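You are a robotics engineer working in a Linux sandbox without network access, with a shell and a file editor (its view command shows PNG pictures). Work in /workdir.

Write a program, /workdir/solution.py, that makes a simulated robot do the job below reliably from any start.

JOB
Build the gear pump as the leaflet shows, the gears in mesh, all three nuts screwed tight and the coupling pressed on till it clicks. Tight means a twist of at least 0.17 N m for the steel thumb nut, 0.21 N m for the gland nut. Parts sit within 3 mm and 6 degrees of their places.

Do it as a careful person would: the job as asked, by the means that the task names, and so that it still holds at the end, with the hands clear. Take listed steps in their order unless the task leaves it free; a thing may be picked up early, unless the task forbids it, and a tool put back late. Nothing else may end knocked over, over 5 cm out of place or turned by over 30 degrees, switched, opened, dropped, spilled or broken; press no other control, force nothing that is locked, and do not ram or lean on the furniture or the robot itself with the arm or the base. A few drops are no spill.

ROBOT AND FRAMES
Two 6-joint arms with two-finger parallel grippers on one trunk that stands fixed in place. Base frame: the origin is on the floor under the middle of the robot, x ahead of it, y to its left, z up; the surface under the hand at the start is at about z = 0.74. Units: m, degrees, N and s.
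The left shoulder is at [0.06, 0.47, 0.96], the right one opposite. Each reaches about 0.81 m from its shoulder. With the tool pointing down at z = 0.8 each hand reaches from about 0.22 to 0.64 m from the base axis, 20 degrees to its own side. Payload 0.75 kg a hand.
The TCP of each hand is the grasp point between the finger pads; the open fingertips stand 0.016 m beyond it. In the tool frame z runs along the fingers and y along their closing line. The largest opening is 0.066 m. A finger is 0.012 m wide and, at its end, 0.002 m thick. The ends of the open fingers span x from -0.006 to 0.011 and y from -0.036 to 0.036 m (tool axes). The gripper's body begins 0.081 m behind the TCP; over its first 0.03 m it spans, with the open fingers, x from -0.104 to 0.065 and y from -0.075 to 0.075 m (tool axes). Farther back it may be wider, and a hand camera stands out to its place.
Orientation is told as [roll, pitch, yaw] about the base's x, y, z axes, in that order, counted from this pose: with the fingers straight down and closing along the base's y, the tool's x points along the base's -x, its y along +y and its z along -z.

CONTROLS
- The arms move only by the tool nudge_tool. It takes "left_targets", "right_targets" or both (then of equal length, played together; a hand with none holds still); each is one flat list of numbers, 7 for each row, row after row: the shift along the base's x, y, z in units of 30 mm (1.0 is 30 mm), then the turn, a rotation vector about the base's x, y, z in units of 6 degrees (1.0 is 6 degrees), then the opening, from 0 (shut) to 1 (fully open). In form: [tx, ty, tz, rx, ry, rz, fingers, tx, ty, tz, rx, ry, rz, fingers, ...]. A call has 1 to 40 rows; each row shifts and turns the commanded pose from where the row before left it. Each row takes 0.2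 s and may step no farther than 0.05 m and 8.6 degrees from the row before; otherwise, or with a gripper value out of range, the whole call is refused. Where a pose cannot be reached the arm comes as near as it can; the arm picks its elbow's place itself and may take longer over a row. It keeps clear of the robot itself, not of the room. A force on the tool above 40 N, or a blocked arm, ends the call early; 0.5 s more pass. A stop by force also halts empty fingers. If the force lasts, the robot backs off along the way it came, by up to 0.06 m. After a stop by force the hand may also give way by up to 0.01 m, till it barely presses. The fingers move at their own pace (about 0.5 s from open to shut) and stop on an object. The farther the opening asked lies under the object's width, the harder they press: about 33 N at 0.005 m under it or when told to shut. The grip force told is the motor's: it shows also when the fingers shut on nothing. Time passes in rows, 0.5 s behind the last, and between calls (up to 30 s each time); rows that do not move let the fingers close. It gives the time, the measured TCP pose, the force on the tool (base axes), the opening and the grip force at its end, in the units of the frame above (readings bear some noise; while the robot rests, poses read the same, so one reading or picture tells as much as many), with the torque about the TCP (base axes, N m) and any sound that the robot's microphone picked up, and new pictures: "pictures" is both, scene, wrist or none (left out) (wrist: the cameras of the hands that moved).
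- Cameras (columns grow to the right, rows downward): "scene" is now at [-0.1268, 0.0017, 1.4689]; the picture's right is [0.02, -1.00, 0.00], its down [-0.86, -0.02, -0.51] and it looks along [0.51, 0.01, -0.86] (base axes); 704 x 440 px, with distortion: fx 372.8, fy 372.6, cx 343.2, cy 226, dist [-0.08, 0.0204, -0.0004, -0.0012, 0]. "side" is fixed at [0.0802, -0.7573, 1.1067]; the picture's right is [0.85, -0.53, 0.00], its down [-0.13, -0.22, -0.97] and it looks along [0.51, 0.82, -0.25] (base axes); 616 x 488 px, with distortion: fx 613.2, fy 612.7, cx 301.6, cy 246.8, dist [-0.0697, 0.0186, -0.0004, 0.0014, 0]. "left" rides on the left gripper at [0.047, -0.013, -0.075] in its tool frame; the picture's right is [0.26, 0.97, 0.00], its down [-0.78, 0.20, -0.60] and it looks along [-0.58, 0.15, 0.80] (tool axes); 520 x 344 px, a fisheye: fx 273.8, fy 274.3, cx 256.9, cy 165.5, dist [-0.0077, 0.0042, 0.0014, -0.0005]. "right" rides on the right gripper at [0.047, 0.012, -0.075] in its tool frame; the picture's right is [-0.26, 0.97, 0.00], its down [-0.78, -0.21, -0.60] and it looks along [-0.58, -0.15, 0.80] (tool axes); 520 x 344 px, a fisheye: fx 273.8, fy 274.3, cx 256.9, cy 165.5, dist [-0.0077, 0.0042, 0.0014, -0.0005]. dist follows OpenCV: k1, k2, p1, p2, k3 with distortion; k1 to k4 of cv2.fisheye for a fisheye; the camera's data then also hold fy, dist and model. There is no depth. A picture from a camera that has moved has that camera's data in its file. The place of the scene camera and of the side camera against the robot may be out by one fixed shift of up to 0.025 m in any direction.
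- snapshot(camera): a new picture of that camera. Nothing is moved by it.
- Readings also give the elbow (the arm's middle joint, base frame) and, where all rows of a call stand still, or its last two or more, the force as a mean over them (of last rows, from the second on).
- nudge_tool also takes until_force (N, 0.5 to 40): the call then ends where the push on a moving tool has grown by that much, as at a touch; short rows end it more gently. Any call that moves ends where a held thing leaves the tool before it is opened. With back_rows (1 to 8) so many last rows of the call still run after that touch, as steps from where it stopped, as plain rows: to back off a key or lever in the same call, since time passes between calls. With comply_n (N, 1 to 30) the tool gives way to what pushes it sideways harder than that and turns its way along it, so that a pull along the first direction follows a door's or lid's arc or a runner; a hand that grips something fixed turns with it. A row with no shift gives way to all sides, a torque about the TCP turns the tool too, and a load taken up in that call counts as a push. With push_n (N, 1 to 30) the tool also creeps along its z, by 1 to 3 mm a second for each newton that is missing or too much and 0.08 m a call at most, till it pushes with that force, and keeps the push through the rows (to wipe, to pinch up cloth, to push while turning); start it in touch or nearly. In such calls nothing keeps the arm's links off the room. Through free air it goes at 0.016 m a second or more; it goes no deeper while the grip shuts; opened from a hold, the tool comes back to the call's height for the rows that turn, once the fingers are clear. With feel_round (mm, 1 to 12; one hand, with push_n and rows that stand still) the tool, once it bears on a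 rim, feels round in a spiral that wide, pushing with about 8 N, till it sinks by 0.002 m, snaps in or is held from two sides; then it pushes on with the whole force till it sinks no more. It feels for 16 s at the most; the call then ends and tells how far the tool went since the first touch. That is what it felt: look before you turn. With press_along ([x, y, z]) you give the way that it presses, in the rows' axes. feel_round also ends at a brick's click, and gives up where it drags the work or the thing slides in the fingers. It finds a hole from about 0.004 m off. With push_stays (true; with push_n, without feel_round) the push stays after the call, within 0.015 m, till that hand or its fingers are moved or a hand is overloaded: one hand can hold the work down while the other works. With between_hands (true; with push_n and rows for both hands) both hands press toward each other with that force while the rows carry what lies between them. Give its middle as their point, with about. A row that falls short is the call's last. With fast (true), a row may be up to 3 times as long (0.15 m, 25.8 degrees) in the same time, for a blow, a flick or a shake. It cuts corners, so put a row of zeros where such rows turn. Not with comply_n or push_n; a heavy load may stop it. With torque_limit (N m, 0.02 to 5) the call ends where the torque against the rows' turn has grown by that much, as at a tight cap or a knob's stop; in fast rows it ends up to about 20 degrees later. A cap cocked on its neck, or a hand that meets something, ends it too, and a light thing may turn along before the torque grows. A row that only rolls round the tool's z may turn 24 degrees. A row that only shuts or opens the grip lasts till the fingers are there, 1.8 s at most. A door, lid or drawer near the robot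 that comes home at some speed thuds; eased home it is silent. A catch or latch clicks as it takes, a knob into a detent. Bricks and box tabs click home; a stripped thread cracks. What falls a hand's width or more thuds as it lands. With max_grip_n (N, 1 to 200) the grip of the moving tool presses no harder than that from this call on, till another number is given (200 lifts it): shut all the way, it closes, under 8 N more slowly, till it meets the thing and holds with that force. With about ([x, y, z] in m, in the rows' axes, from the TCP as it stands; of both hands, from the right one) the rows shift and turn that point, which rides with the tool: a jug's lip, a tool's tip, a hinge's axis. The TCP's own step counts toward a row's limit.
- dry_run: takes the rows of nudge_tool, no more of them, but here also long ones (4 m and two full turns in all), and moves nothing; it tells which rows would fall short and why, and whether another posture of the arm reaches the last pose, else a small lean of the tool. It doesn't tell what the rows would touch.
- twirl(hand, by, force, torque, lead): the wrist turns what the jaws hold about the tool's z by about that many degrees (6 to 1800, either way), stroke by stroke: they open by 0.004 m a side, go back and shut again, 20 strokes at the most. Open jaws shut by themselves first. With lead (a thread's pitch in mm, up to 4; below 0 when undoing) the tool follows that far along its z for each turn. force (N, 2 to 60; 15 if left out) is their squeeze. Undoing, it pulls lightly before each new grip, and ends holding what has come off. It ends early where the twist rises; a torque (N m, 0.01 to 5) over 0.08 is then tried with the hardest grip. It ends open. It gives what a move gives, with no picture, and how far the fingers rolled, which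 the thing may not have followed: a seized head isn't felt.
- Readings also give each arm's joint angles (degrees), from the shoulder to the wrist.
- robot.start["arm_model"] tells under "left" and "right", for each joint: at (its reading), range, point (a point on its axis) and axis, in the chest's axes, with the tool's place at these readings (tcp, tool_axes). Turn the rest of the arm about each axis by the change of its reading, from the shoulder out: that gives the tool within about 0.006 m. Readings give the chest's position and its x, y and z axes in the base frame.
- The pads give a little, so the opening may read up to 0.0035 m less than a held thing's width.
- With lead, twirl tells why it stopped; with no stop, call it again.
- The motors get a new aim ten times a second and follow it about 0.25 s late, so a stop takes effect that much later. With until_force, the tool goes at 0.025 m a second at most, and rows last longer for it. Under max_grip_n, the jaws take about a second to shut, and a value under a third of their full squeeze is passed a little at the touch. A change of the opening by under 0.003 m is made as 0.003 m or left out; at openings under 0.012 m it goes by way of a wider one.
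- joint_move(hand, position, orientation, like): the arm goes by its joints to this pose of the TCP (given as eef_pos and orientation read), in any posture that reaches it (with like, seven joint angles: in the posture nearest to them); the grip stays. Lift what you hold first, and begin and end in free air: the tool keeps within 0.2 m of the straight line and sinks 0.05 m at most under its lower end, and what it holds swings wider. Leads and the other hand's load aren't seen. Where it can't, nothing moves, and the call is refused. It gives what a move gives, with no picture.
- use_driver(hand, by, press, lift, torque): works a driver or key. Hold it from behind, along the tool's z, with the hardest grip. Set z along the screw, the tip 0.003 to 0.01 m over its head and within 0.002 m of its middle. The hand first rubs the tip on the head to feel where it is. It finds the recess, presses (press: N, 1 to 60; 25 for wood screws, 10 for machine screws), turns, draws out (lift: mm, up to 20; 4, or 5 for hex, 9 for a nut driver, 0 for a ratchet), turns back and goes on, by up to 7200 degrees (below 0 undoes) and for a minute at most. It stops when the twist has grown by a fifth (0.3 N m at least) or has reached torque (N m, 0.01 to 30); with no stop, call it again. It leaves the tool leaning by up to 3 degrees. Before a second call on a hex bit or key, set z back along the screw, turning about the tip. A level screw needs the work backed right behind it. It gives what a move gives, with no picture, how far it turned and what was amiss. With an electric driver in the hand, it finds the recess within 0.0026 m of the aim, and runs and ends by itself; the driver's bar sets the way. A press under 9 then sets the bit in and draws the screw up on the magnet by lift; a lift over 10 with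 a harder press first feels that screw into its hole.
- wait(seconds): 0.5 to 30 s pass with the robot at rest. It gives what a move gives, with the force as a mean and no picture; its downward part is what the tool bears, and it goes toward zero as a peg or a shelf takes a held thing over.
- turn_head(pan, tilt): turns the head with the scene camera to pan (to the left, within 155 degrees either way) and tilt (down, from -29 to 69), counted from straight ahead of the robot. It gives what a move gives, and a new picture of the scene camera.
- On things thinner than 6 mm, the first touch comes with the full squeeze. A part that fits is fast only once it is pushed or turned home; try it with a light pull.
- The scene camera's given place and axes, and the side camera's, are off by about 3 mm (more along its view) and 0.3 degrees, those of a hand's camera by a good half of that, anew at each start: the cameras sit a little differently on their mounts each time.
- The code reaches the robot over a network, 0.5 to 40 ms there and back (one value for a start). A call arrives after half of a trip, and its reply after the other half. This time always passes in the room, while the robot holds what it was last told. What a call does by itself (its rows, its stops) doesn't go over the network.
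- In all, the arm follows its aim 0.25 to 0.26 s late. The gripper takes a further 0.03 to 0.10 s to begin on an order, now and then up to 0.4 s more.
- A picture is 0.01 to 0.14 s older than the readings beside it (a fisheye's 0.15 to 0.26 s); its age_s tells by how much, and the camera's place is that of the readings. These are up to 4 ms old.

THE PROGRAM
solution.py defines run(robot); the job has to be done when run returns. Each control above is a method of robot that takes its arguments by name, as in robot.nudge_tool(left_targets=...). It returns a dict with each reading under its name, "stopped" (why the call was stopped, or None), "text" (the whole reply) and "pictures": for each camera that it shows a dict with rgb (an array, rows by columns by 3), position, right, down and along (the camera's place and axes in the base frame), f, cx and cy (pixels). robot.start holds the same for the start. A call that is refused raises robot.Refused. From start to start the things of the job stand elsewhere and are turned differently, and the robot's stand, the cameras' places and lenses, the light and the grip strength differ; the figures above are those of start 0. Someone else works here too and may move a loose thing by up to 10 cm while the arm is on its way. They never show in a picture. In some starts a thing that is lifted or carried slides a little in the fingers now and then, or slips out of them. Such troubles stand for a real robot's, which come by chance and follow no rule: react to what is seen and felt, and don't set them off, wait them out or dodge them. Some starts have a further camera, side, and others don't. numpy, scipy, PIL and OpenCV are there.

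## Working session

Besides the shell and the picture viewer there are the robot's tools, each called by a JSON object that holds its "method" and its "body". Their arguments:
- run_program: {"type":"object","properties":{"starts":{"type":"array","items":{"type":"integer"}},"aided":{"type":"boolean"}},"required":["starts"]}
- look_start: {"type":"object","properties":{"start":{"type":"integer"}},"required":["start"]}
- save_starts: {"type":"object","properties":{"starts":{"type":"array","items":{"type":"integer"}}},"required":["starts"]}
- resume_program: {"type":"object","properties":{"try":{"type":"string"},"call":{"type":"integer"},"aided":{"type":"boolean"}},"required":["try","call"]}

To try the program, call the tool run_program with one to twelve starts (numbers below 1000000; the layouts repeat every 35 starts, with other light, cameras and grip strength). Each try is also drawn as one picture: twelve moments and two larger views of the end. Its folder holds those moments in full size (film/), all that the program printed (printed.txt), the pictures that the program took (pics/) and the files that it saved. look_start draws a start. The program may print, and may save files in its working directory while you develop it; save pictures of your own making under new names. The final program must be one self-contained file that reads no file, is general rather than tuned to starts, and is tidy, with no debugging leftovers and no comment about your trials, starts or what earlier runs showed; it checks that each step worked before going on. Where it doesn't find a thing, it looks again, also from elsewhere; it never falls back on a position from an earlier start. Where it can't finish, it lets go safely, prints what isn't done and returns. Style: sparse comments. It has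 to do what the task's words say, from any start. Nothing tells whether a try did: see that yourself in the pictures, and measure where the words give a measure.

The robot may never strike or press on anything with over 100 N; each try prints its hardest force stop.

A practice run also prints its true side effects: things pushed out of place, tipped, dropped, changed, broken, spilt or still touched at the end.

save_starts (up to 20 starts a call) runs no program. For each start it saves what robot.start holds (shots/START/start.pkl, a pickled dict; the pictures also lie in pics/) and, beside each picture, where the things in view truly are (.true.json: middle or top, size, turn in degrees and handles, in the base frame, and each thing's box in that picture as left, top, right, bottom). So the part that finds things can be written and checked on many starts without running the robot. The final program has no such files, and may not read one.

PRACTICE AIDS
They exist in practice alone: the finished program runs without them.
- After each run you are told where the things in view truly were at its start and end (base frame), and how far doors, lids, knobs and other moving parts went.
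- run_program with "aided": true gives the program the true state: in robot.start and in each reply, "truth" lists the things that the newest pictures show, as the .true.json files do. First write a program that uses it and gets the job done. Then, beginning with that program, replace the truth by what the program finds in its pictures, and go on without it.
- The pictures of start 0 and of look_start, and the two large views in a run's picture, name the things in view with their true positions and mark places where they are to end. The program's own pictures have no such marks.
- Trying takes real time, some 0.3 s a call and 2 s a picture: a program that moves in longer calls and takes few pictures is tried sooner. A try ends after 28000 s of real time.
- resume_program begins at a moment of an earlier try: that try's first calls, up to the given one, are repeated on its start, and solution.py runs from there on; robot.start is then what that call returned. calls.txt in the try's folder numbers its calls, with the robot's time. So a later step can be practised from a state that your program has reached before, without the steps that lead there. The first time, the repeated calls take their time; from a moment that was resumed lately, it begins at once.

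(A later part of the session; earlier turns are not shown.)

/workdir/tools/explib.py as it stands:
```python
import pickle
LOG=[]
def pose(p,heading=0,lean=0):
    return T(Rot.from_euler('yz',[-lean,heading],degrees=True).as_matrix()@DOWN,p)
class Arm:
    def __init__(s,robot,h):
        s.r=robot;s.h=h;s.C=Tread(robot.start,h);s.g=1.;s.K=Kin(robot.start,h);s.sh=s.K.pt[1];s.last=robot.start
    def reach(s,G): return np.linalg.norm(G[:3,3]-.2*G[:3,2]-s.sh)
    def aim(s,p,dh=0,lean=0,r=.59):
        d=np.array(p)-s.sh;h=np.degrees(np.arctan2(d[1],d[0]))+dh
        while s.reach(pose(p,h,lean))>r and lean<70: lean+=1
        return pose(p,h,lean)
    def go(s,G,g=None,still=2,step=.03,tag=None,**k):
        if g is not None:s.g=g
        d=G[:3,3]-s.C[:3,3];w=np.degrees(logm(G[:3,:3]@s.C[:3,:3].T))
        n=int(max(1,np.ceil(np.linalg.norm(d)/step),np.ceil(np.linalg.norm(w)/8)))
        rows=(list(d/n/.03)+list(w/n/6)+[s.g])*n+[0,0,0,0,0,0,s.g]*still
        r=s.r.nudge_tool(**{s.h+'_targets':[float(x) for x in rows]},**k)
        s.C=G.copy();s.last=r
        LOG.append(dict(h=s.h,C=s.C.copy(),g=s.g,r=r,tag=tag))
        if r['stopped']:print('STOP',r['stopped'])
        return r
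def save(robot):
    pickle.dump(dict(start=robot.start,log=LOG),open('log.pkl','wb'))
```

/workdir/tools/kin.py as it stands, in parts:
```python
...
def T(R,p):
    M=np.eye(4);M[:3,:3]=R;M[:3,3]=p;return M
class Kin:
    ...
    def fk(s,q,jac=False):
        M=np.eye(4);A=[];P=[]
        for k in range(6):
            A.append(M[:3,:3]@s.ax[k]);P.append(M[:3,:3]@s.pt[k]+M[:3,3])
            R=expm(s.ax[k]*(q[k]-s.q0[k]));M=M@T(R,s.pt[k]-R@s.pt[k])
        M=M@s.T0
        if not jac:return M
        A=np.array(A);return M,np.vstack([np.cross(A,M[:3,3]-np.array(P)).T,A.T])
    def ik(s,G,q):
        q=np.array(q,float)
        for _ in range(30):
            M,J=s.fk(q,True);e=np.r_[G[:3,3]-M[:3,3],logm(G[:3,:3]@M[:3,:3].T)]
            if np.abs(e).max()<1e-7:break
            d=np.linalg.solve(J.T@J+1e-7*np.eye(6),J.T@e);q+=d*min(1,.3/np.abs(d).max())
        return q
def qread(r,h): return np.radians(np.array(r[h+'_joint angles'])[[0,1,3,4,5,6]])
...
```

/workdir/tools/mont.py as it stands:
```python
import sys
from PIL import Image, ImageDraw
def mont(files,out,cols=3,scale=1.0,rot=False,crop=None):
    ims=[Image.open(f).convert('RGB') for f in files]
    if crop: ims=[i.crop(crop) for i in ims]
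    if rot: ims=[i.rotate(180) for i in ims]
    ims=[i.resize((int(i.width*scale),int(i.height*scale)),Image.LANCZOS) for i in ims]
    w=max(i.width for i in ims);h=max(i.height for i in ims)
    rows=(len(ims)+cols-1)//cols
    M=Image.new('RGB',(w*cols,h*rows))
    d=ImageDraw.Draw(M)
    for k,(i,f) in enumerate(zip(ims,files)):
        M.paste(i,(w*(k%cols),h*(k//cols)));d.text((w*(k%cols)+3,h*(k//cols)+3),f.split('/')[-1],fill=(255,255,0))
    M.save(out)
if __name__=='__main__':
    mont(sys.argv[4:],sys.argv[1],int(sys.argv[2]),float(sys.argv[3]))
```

View /workdir/pics/l.png

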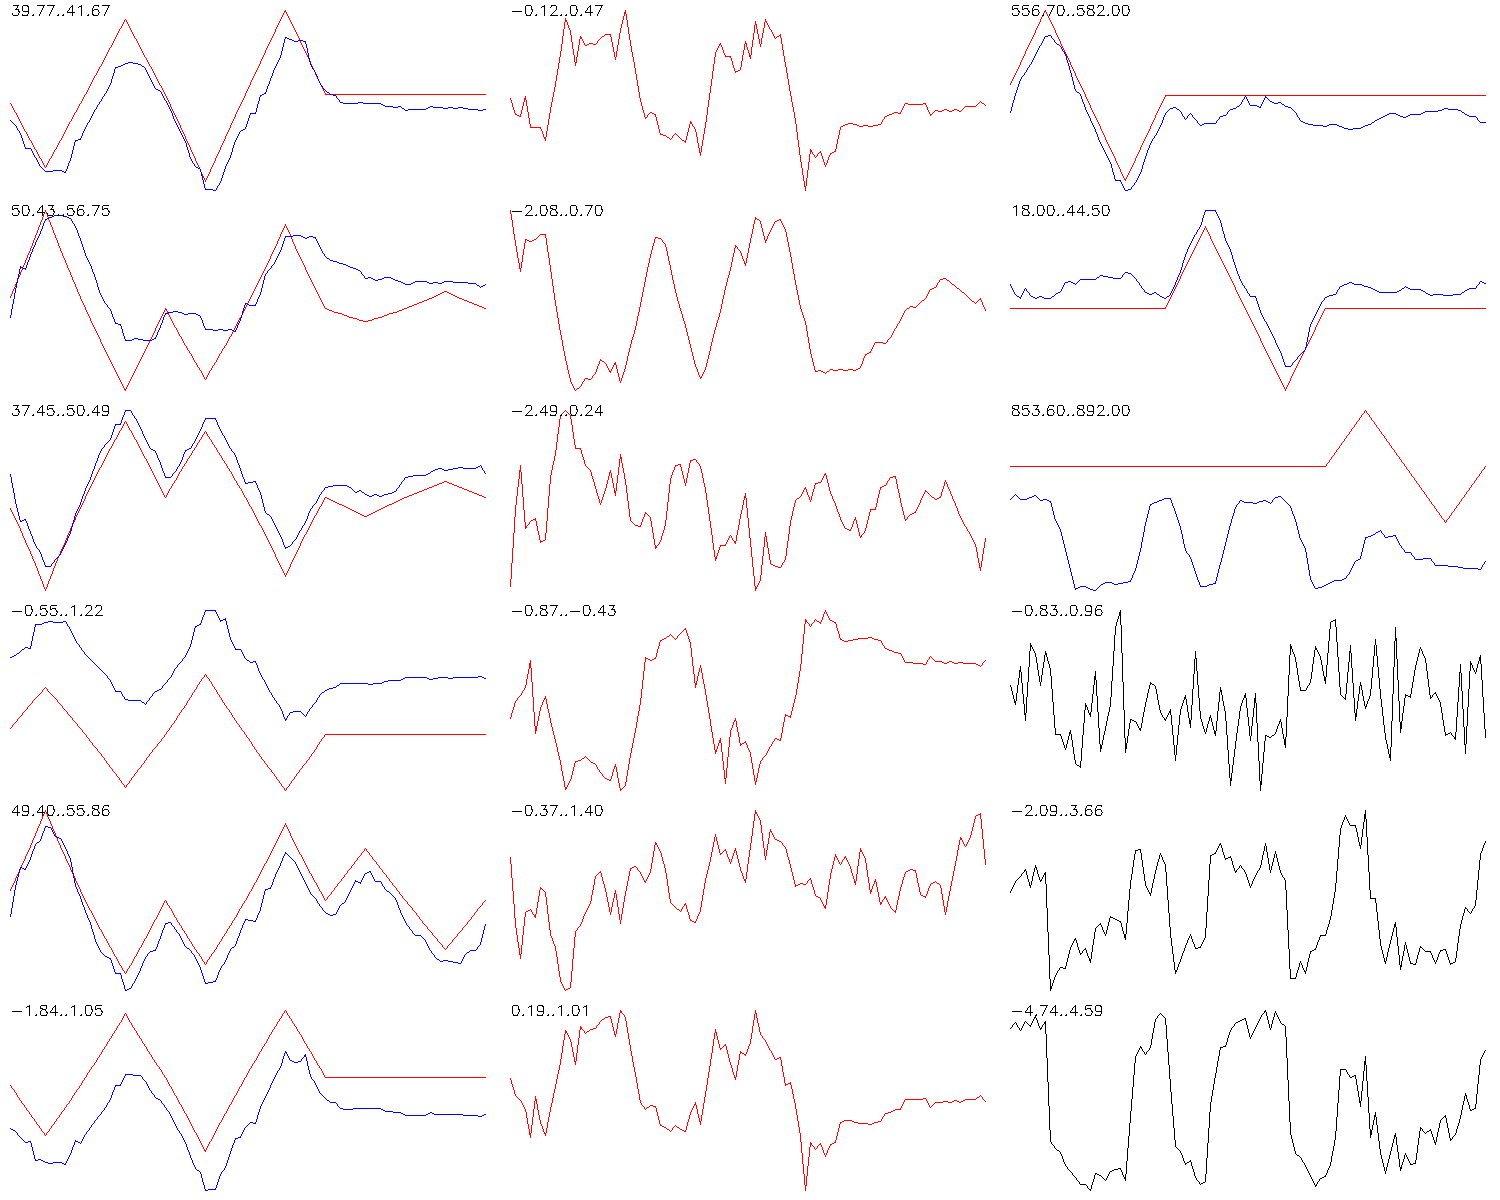

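View /workdir/pics/m.png

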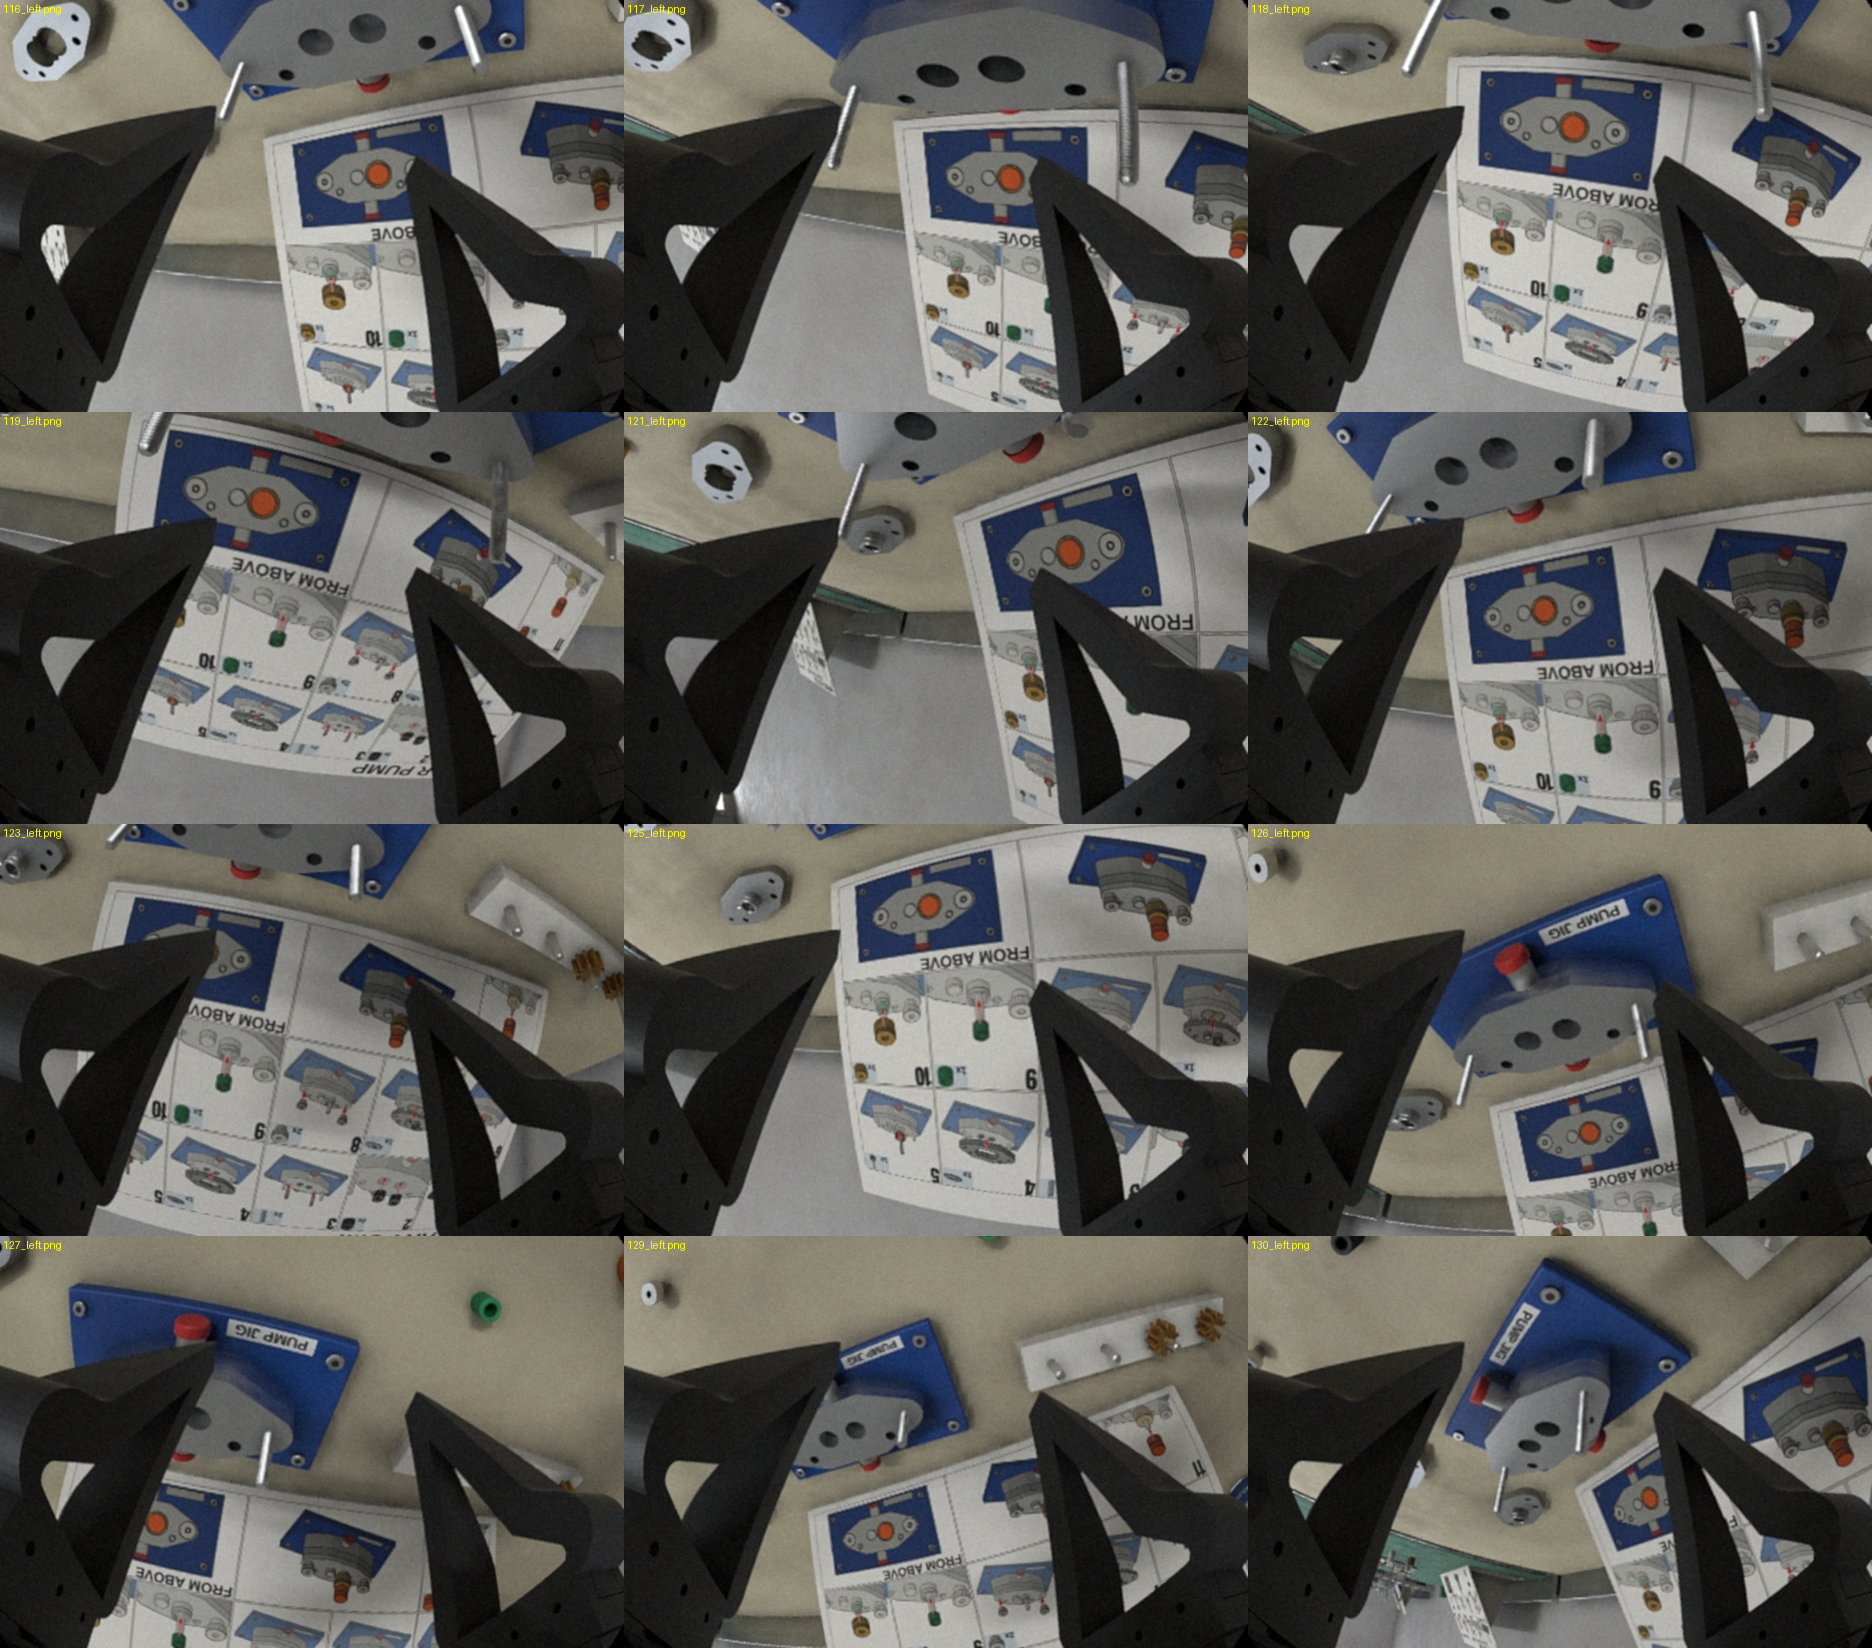

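```bash
cd /workdir; cat > exp2.py <<'EOF'
def run(robot):
    L=Arm(robot,'left');R=Arm(robot,'right')
    R.go(pose([.35,-.3,1.0]))
    for pi,G in enumerate([L.aim([.57,.03,.88],lean=30),L.aim([.42,.2,.84],lean=25)]):
        L.go(G,tag='a')
        q0=L.K.ik(G,qread(L.last,'left'))
        for j in range(6):
            st=[.2,.4,.4,.25,.25,.25][j]
            q=q0.copy()
            for sg,n in ((1,7),(-1,14),(1,14),(-1,7)):
                for i in range(n):
                    q[j]+=np.radians(sg*st);L.go(L.K.fk(q),still=0,tag='j%d_%d'%(pi,j))
        for i in range(5):
            LOG.append(dict(h='left',C=L.C.copy(),g=1,r=robot.wait(seconds=3),tag='wait%d'%pi))
    L.go(L.aim([.42,.4,.82],lean=25),g=0)
    L.go(L.aim([.42,.4,.775],lean=25))
    for sg in (-1,1):
        for i in range(22):
            G=L.C.copy();G[2,3]+=sg*.0025;L.go(G,still=3,tag='press')
    save(robot)
EOF
cat tools/kin.py tools/explib.py exp2.py > solution.py
python3 tools/mont.py pics/m.png 3 1.2 runs/005_start0/pics/1{33,34,35,36,38,40,41,44,45,48,49,57}_left.png
python3 tools/mont.py pics/l.png 3 1.2 runs/005_start0/pics/1{60,61,62,65,66,67,70,71,74,76,80,81}_right.png
```

```text
(no output)
```

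{"method": "run_program", "body": {"starts": [0]}}

```text
start 0: the program ran to its end; ended at 466 s after 563 calls; force stops 3, the hardest at 51 N; side effects: none; picture: runs/006_start0/film.png
truly, at the start (base frame, m): dowel pin middle [0.585, 0.25, 0.76], turned -90.0 degrees; dowel pin middle [0.585, 0.202, 0.76], turned -90.0 degrees; carbon bush middle [0.416, 0.087, 0.747], turned -119.0 degrees; carbon bush middle [0.363, 0.126, 0.747], turned -54.0 degrees; gear case middle [0.494, -0.177, 0.748], turned -93.0 degrees; drive gear middle [0.585, 0.364, 0.785], turned -79.0 degrees; idler gear middle [0.585, 0.304, 0.766], turned -79.0 degrees; pump cover middle [0.658, -0.192, 0.752], turned -77.0 degrees; shaft seal middle [0.473, 0.183, 0.747], turned -88.0 degrees; steel thumb nut middle [0.388, -0.088, 0.75], turned -84.0 degrees; steel thumb nut middle [0.313, -0.071, 0.75], turned -68.0 degrees; gland nut middle [0.362, -0.218, 0.75], turned -69.0 degrees; shaft coupling middle [0.389, 0.285, 0.752], turned -64.0 degrees
truly, at the end (base frame, m): dowel pin middle [0.585, 0.25, 0.76], turned -90.0 degrees; dowel pin middle [0.585, 0.202, 0.76], turned -90.0 degrees; carbon bush middle [0.416, 0.087, 0.747], turned -119.0 degrees; carbon bush middle [0.363, 0.126, 0.747], turned -54.0 degrees; gear case middle [0.494, -0.177, 0.748], turned -93.0 degrees; drive gear middle [0.585, 0.364, 0.785], turned -79.0 degrees; idler gear middle [0.585, 0.304, 0.766], turned -79.0 degrees; pump cover middle [0.658, -0.192, 0.752], turned -77.0 degrees; shaft seal middle [0.473, 0.183, 0.747], turned -88.0 degrees; steel thumb nut middle [0.388, -0.088, 0.75], turned -84.0 degrees; steel thumb nut middle [0.313, -0.071, 0.75],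 turned -68.0 degrees; gland nut middle [0.362, -0.218, 0.75], turned -69.0 degrees; shaft coupling middle [0.389, 0.285, 0.752], turned -64.0 degrees; gear pump leaflet middle [0.759, 0.129, 0.873], turned -86.0 degrees
STOP stopped in row 2 (left hand): the force on the tool passed its limit at 51 N (the readings are from after the stop); the commanded pose is now the measured one
STOP stopped in row 3 (left hand): the force on the tool passed its limit at 43 N (the readings are from after the stop); the commanded pose is now the measured one
STOP stopped in row 3 (left hand): the force on the tool passed its limit at 41 N (the readings are from after the stop); the commanded pose is now the measured one
```

View /workdir/pics/m.png

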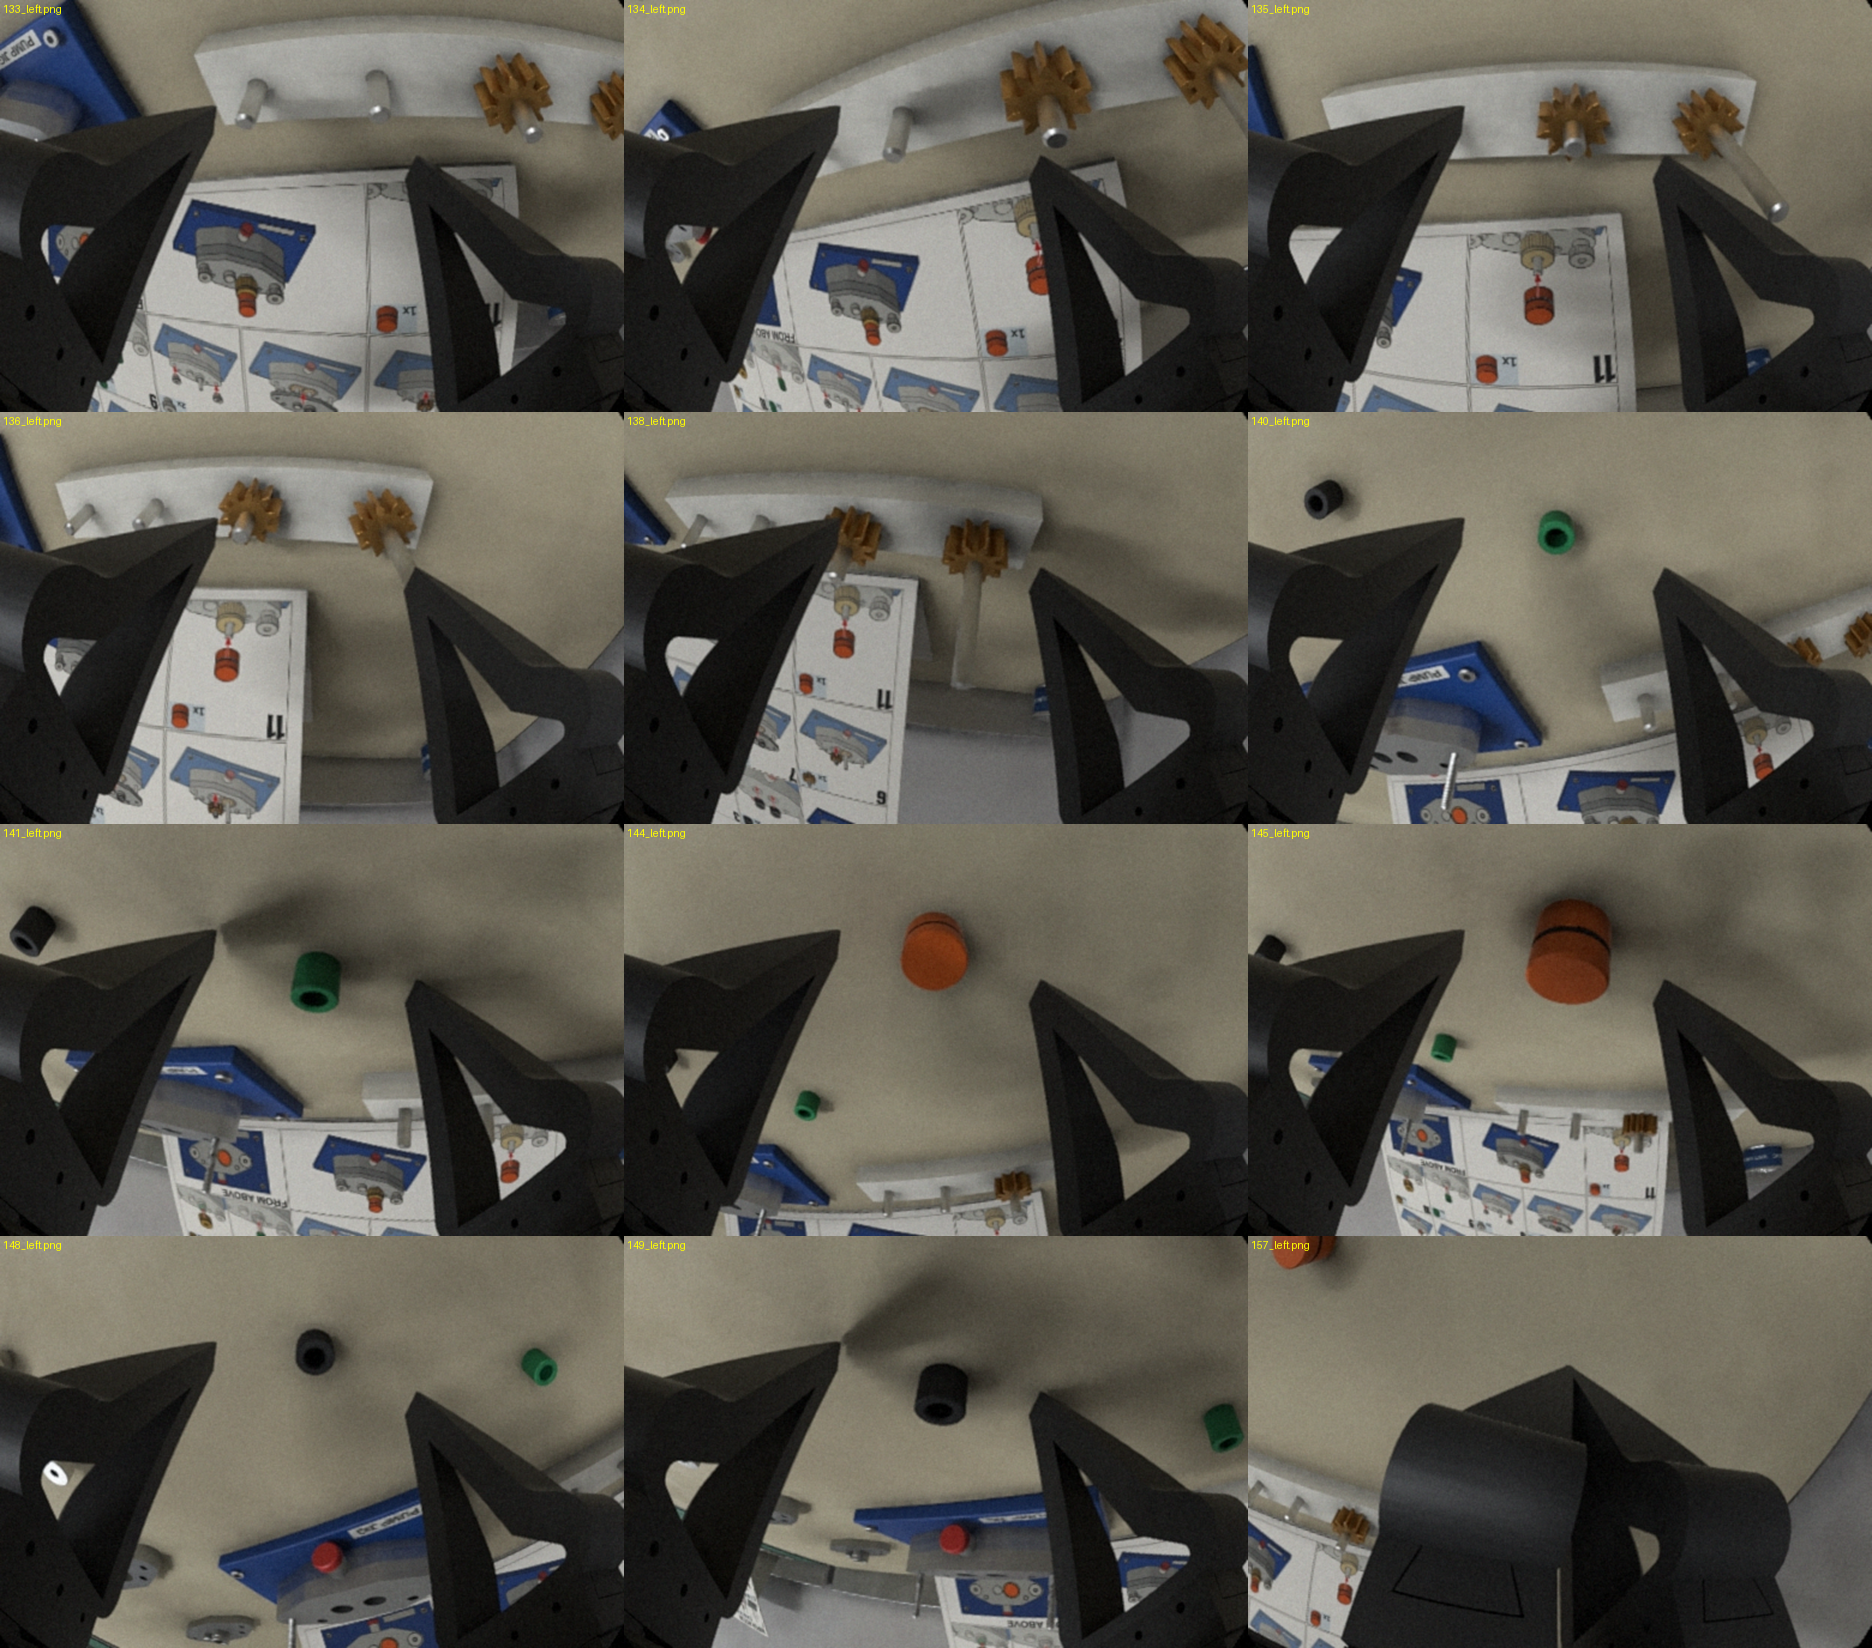

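View /workdir/pics/l.png

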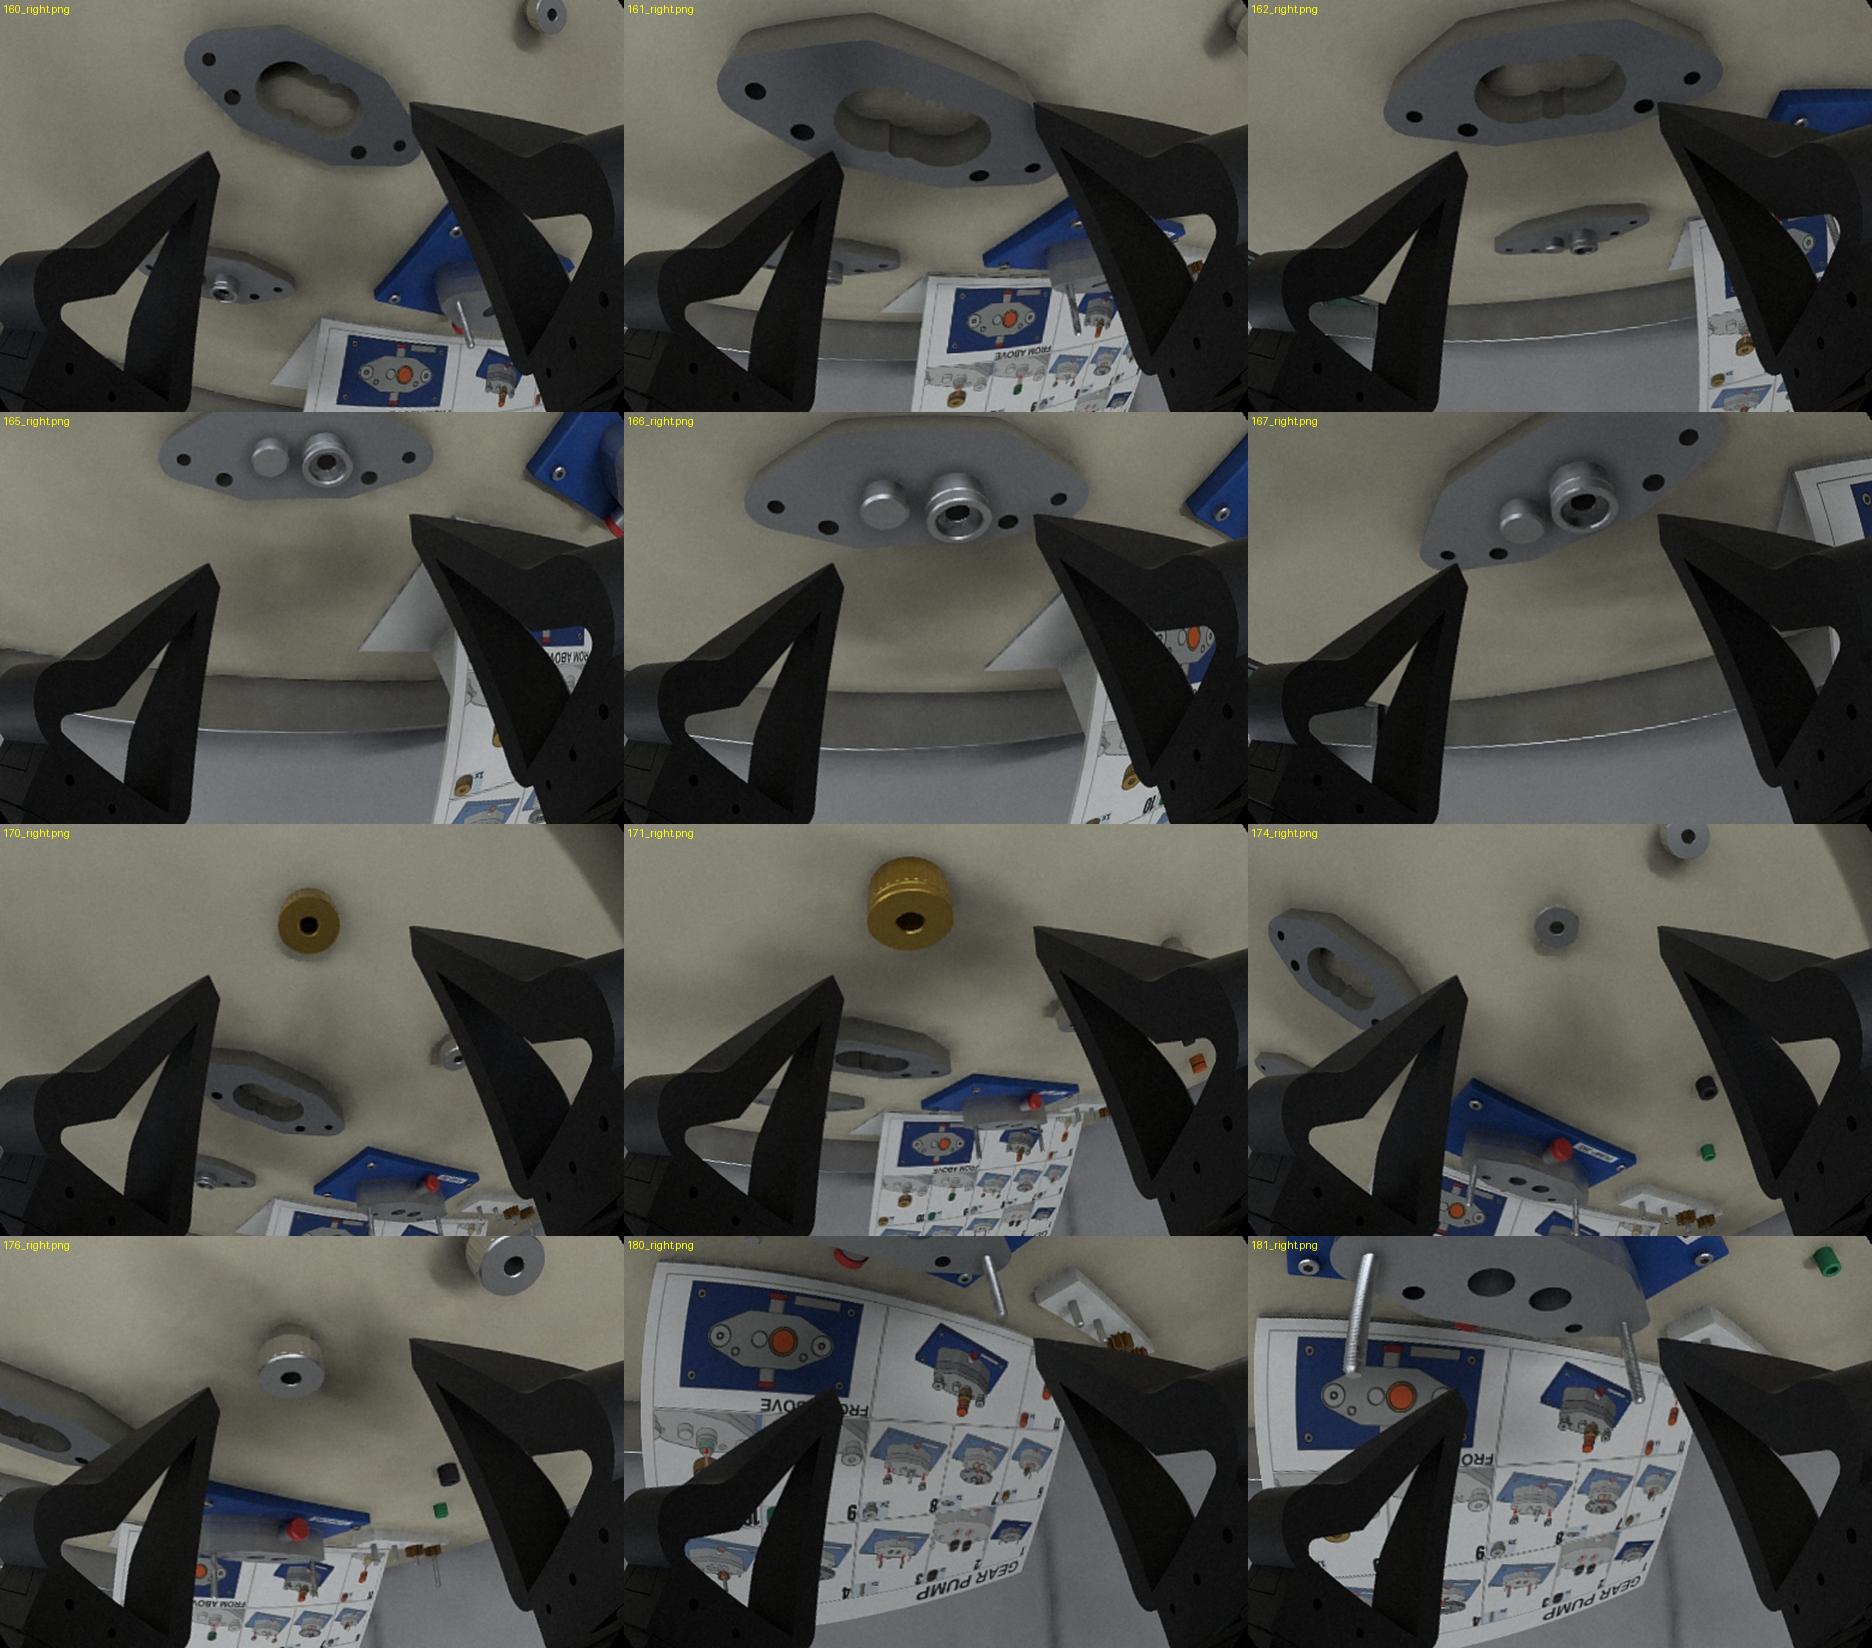

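```bash
cd /workdir; cat > tools/plot.py <<'EOF'
import numpy as np, cv2
COL=[(0,0,255),(255,0,0),(0,150,0),(0,0,0),(200,0,200),(0,160,200),(150,150,0)]
def grid(cells,cols,out,w=370,h=220):
    rows=(len(cells)+cols-1)//cols
    im=np.full((rows*h,cols*w,3),255,np.uint8)
    for i,(name,series) in enumerate(cells):
        ox,oy=(i%cols)*w,(i//cols)*h
        series=[s if isinstance(s,tuple) else (np.arange(len(s)),s) for s in series]
        xs=np.concatenate([s[0] for s in series]);ys=np.concatenate([s[1] for s in series])
        x0,x1,y0,y1=xs.min(),xs.max()+1e-9,ys.min(),ys.max()+1e-9
        for s,c in zip(series,COL):
            P=np.stack([ox+8+(np.asarray(s[0])-x0)/(x1-x0)*(w-16),oy+h-8-(np.asarray(s[1])-y0)/(y1-y0)*(h-28)],1).astype(np.int32)
            if len(s)>2:
                for p in P: cv2.circle(im,tuple(int(v) for v in p),2,c,-1)
            else: cv2.polylines(im,[P],False,c,1)
        cv2.putText(im,f'{name} x{x0:.3g}..{x1:.3g} y{y0:.3g}..{y1:.3g}',(ox+4,oy+13),0,.42,(0,0,0));cv2.rectangle(im,(ox,oy),(ox+w,oy+h),(200,200,200))
    cv2.imwrite(out,im)
EOF
python3 - <<'EOF'
import sys,pickle;sys.path.insert(0,'/workdir/tools')
from kin import *
from plot import grid
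np.set_printoptions(precision=2,suppress=True,linewidth=200)
D=pickle.load(open('runs/006_start0/log.pkl','rb'))
K=Kin(D['start'],'left')
cells=[]
for pi in range(2):
  for j in range(6):
    A=[]
    for e in D['log']:
        if e['tag']=='j%d_%d'%(pi,j):
            r=e['r'];q=qread(r,'left');qc=K.ik(e['C'],q)
            M,J=K.fk(q,True);w=np.r_[r['left_wrist_force'],r['left_moment']]
            A.append(np.r_[np.degrees(qc),np.degrees(q),J.T@w])
    A=np.array(A)
    cells.append((f'p{pi} j{j} qc-q',[(A[:,j],A[:,j]-A[:,6+j])]))
    cells.append((f'p{pi} j{j} tau',[(A[:,j]-A[:,6+j],A[:,12+j])]))
grid(cells,4,'pics/l.png')
for e in D['log']:
    if e['tag'] and e['tag'][:4] in('wait','pres'):
        r=e['r'];q=qread(r,'left');qc=K.ik(e['C'],q)
        print(e['tag'],e['C'][:3,3]*1e3,np.array(r['left_eef_pos'])*1e3,r.get('left_mean force'),np.degrees(qc-q),r['left_moment'])
EOF
```

```text
wait0 [570.  30. 880.] [567.4  33.2 866.2] [-3.18, 2.61, -1.12] [ 0.18 -0.5  -1.26 -0.7   0.51  0.46] [-0.04, -0.06, 0.01]
wait0 [570.  30. 880.] [567.4  33.1 866.5] [-2.27, 1.8, -0.86] [ 0.18 -0.5  -1.26 -0.7   0.51  0.46] [-0.05, -0.08, 0.01]
wait0 [570.  30. 880.] [567.6  33.  866.8] [-1.57, 1.17, -0.72] [ 0.18 -0.5  -1.16 -0.7   0.51  0.46] [-0.01, -0.02, -0.01]
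wait0 [570.  30. 880.] [567.7  33.1 867.1] [-1.22, 0.86, -0.38] [ 0.18 -0.5  -1.16 -0.7   0.51  0.46] [-0.01, -0.03, 0.01]
wait0 [570.  30. 880.] [567.8  33.1 867.2] [-0.91, 0.52, -0.41] [ 0.28 -0.4  -1.16 -0.7   0.51  0.46] [-0.05, -0.03, 0.02]
wait1 [420. 200. 840.] [417.9 201.6 837.1] [1.23, -1.37, 0.13] [ 0.26 -0.06 -0.47 -1.5   0.39  1.57] [0.11, 0.03, -0.05]
wait1 [420. 200. 840.] [417.9 201.5 837.1] [0.98, -1.03, 0.08] [ 0.26 -0.06 -0.57 -1.6   0.39  1.57] [0.1, 0.05, -0.04]
wait1 [420. 200. 840.] [417.9 201.6 837. ] [0.65, -0.91, 0.13] [ 0.26 -0.06 -0.57 -1.6   0.49  1.57] [0.06, 0.07, -0.07]
wait1 [420. 200. 840.] [417.8 201.6 837. ] [0.47, -0.54, 0.01] [ 0.26 -0.06 -0.57 -1.6   0.49  1.57] [0.08, 0.04, -0.02]
wait1 [420. 200. 840.] [417.8 201.6 837. ] [0.44, -0.62, -0.02] [ 0.26 -0.06 -0.57 -1.6   0.49  1.57] [0.1, 0.02, -0.03]
press [420.  400.  772.5] [418.6 397.7 775.7] [0.8, 0.82, 3.78] [-0.41  0.85 -0.43 -8.06 -0.07  7.73] [0.03, 0.23, -0.08]
press [420. 400. 770.] [416.8 398.  771.9] [-3.49, 0.96, 2.89] [-0.41  0.76 -0.45 -6.65 -0.47  6.52] [-0.06, -0.2, 0.08]
press [420.  400.  767.5] [418.5 398.8 769.7] [0.31, 0.44, 3.99] [-0.31  0.58 -0.47 -5.9   0.24  5.77] [-0.01, 0.21, 0.04]
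press [420. 400. 765.] [418.4 398.6 767.2] [-0.01, -0.03, 4.03] [-0.31  0.6  -0.49 -0.9   0.24  0.87] [0.04, 0.22, 0.06]
press [420.  400.  762.5] [417.6 398.9 764.7] [-1.81, -0.13, 4.46] [-0.21  0.72 -0.52  1.07 -0.05 -1.2 ] [0.01, 0.23, 0.06]
press [420. 400. 760.] [417.8 398.4 762.9] [-0.62, -0.64, 3.75] [-0.21  0.74 -0.55  6.55  0.17 -6.48] [0.03, 0.22, 0.06]
press [420.  400.  757.5] [417.4 398.5 759. ] [-1.86, -1.05, 4.09] [-0.11  0.56 -0.59  8.84  0.28 -8.67] [0.0, 0.23, 0.03]
press [420. 400. 755.] [416.7 398.7 756.5] [-2.83, -0.03, 4.22] [-0.11  0.59 -0.63  8.84  0.1  -8.67] [0.11, 0.2, -0.04]
press [420.  400.  752.5] [417.1 398.9 756.1] [-7.45, 0.23, 15.79] [-0.01  1.01 -0.78  8.73  0.02 -8.46] [0.15, 0.37, -0.01]
press [420. 400. 750.] [417.2 398.7 755.7] [-13.72, 1.21, 26.28] [-0.01  1.44 -0.84  8.13 -0.25 -7.86] [0.16, 0.53, -0.07]
press [420.  400.  747.5] [417.3 398.7 755.6] [-18.14, 1.73, 33.77] [-0.01  1.97 -0.99  7.52 -0.43 -7.25] [0.16, 0.6, -0.07]
press [420. 400. 745.] [417.3 398.5 755.9] None [-0.01  2.5  -1.15  6.62 -0.59 -6.35] [-0.04, -0.01, 0.0]
press [420.  400.  742.5] [417.2 398.6 756. ] [-6.42, 1.16, 12.15] [-0.11  3.13 -1.22  6.32 -1.26 -6.25] [0.11, 0.3, -0.11]
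press [420. 400. 740.] [417.4 398.7 755.8] [-11.92, 2.17, 23.02] [-0.01  3.56 -1.29  6.02 -1.52 -5.85] [0.19, 0.46, -0.07]
press [420.  400.  737.5] [417.5 398.7 755.6] [-16.65, 2.92, 32.59] [-0.01  4.   -1.57  5.12 -1.48 -4.95] [0.18, 0.57, -0.06]
press [420. 400. 735.] [417.  398.3 755.9] [-19.1, 3.36, 34.94] [-0.21  4.63 -1.75  2.52 -1.83 -2.35] [0.02, 0.02, -0.11]
press [420.  400.  732.5] [417.5 398.  756.2] [-3.03, 1.12, 8.25] [-0.31  5.16 -1.93  1.52 -1.98 -1.54] [0.08, 0.26, -0.05]
press [420. 400. 730.] [417.7 398.1 755.9] [-11.02, 3.19, 22.22] [-0.31  5.6  -2.02  1.41 -2.13 -1.34] [0.12, 0.42, -0.06]
press [420.  400.  727.5] [417.9 398.2 755.7] [-16.43, 3.85, 30.81] [-0.31  6.04 -2.12  1.31 -2.37 -1.24] [0.15, 0.53, -0.07]
press [420. 400. 725.] [417.5 397.8 756. ] [-19.13, 4.69, 34.73] [-0.41  6.67 -2.32 -0.89 -2.71  0.96] [0.05, 0.0, -0.11]
press [420.  400.  722.5] [417.7 397.7 756.1] [-6.07, 2.13, 11.41] [-0.51  7.21 -2.52 -1.29 -2.94  1.26] [0.12, 0.3, -0.08]
press [420. 400. 720.] [417.9 397.8 755.9] [-9.05, 2.53, 19.39] [-0.51  7.65 -2.63 -1.39 -3.07  1.26] [0.12, 0.42, -0.05]
press [420.  400.  722.5] [417.8 397.8 755.9] [-7.76, 2.31, 14.75] [-0.51  7.21 -2.62 -1.39 -2.64  1.26] [0.08, 0.12, -0.06]
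press [420. 400. 725.] [417.7 397.7 756. ] [-3.01, 1.49, 5.34] [-0.51  6.67 -2.52 -1.59 -2.21  1.46] [0.04, -0.07, -0.08]
press [420.  400.  727.5] [417.  397.7 756.2] [2.3, -1.36, -4.7] [-0.51  6.24 -2.42 -1.39 -2.17  1.46] [-0.09, -0.26, 0.1]
press [420. 400. 730.] [415.6 398.3 756.3] [1.93, -0.57, -7.01] [-0.51  5.9  -2.32 -1.39 -2.43  1.36] [0.0, -0.22, -0.05]
press [420.  400.  732.5] [415.9 398.1 758.5] [3.5, -0.58, -8.25] [-0.51  5.76 -2.23 -1.48 -2.38  1.46] [-0.01, -0.19, -0.09]
press [420. 400. 735.] [415.1 397.8 760.1] [3.23, -1.04, -7.9] [-0.51  5.73 -2.15  0.52 -2.63 -0.55] [-0.06, -0.19, 0.1]
press [420.  400.  737.5] [415.  397.7 762.5] [3.27, -0.93, -7.91] [-0.51  5.7  -2.07  1.82 -2.68 -1.75] [-0.06, -0.19, 0.1]
press [420. 400. 740.] [415.3 397.7 765.7] [3.96, -1.25, -7.84] [-0.41  5.76 -1.99  3.32 -2.72 -3.25] [-0.08, -0.22, 0.07]
press [420.  400.  742.5] [415.3 398.  768.2] [3.24, -0.92, -7.94] [-0.41  5.83 -1.92  4.22 -2.86 -4.05] [-0.07, -0.19, 0.04]
press [420. 400. 745.] [414.9 398.6 769.9] [1.89, -0.17, -7.48] [-0.31  5.7  -1.85  5.62 -3.09 -5.35] [-0.1, -0.19, 0.11]
press [420.  400.  747.5] [415.5 398.5 773.5] [2.59, -0.09, -7.58] [-0.31  5.87 -1.79  6.32 -3.13 -6.25] [-0.13, -0.22, 0.06]
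press [420. 400. 750.] [415.6 398.5 774.9] [3.59, 0.1, -7.75] [-0.31  5.64 -1.74  6.83 -2.85 -6.76] [-0.07, -0.19, 0.03]
press [420.  400.  752.5] [415.7 398.3 776.9] [3.38, 0.0, -7.5] [-0.31  5.51 -1.68  7.43 -2.78 -7.36] [-0.13, -0.19, 0.04]
press [420. 400. 755.] [416.2 398.8 780.3] [5.14, -0.41, -7.44] [-0.31  5.59 -1.73  7.94 -2.9  -7.87] [-0.07, -0.17, 0.05]
press [420.  400.  757.5] [416.2 399.  782.8] [4.78, -0.16, -7.56] [-0.31  5.66 -1.69  7.64 -2.92 -7.67] [-0.01, -0.17, -0.05]
press [420. 400. 760.] [415.9 399.  785.1] [4.2, -0.12, -7.55] [-0.41  5.64 -1.65  6.25 -2.93 -6.38] [-0.01, -0.19, -0.06]
press [420.  400.  762.5] [415.4 399.  787.5] [3.74, -0.13, -7.35] [-0.41  5.62 -1.62  3.97 -3.15 -4.1 ] [-0.03, -0.2, -0.05]
press [420. 400. 765.] [415.2 398.7 791.4] [4.17, -0.99, -7.74] [-0.41  5.9  -1.59  0.9  -3.36 -1.13] [0.01, -0.18, -0.1]
press [420.  400.  767.5] [415.2 398.3 793.3] [4.08, -1.47, -7.25] [-0.41  5.78 -1.57 -1.1  -3.16  1.17] [0.02, -0.2, -0.03]
press [420. 400. 770.] [414.2 398.2 795.2] [1.79, -0.95, -7.2] [-0.41  5.76 -1.55 -1.15 -3.47  1.22] [-0.01, -0.22, -0.05]
press [420.  400.  772.5] [414.2 398.  797.9] [2.14, -1.27, -7.02] [-0.41  5.75 -1.53 -3.06 -3.57  3.13] [0.0, -0.21, -0.06]
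press [420. 400. 775.] [413.9 398.1 798.9] [-0.07, -1.22, -7.59] [-0.31  5.54 -1.52 -2.92 -3.47  2.99] [-0.02, -0.21, -0.08]
```

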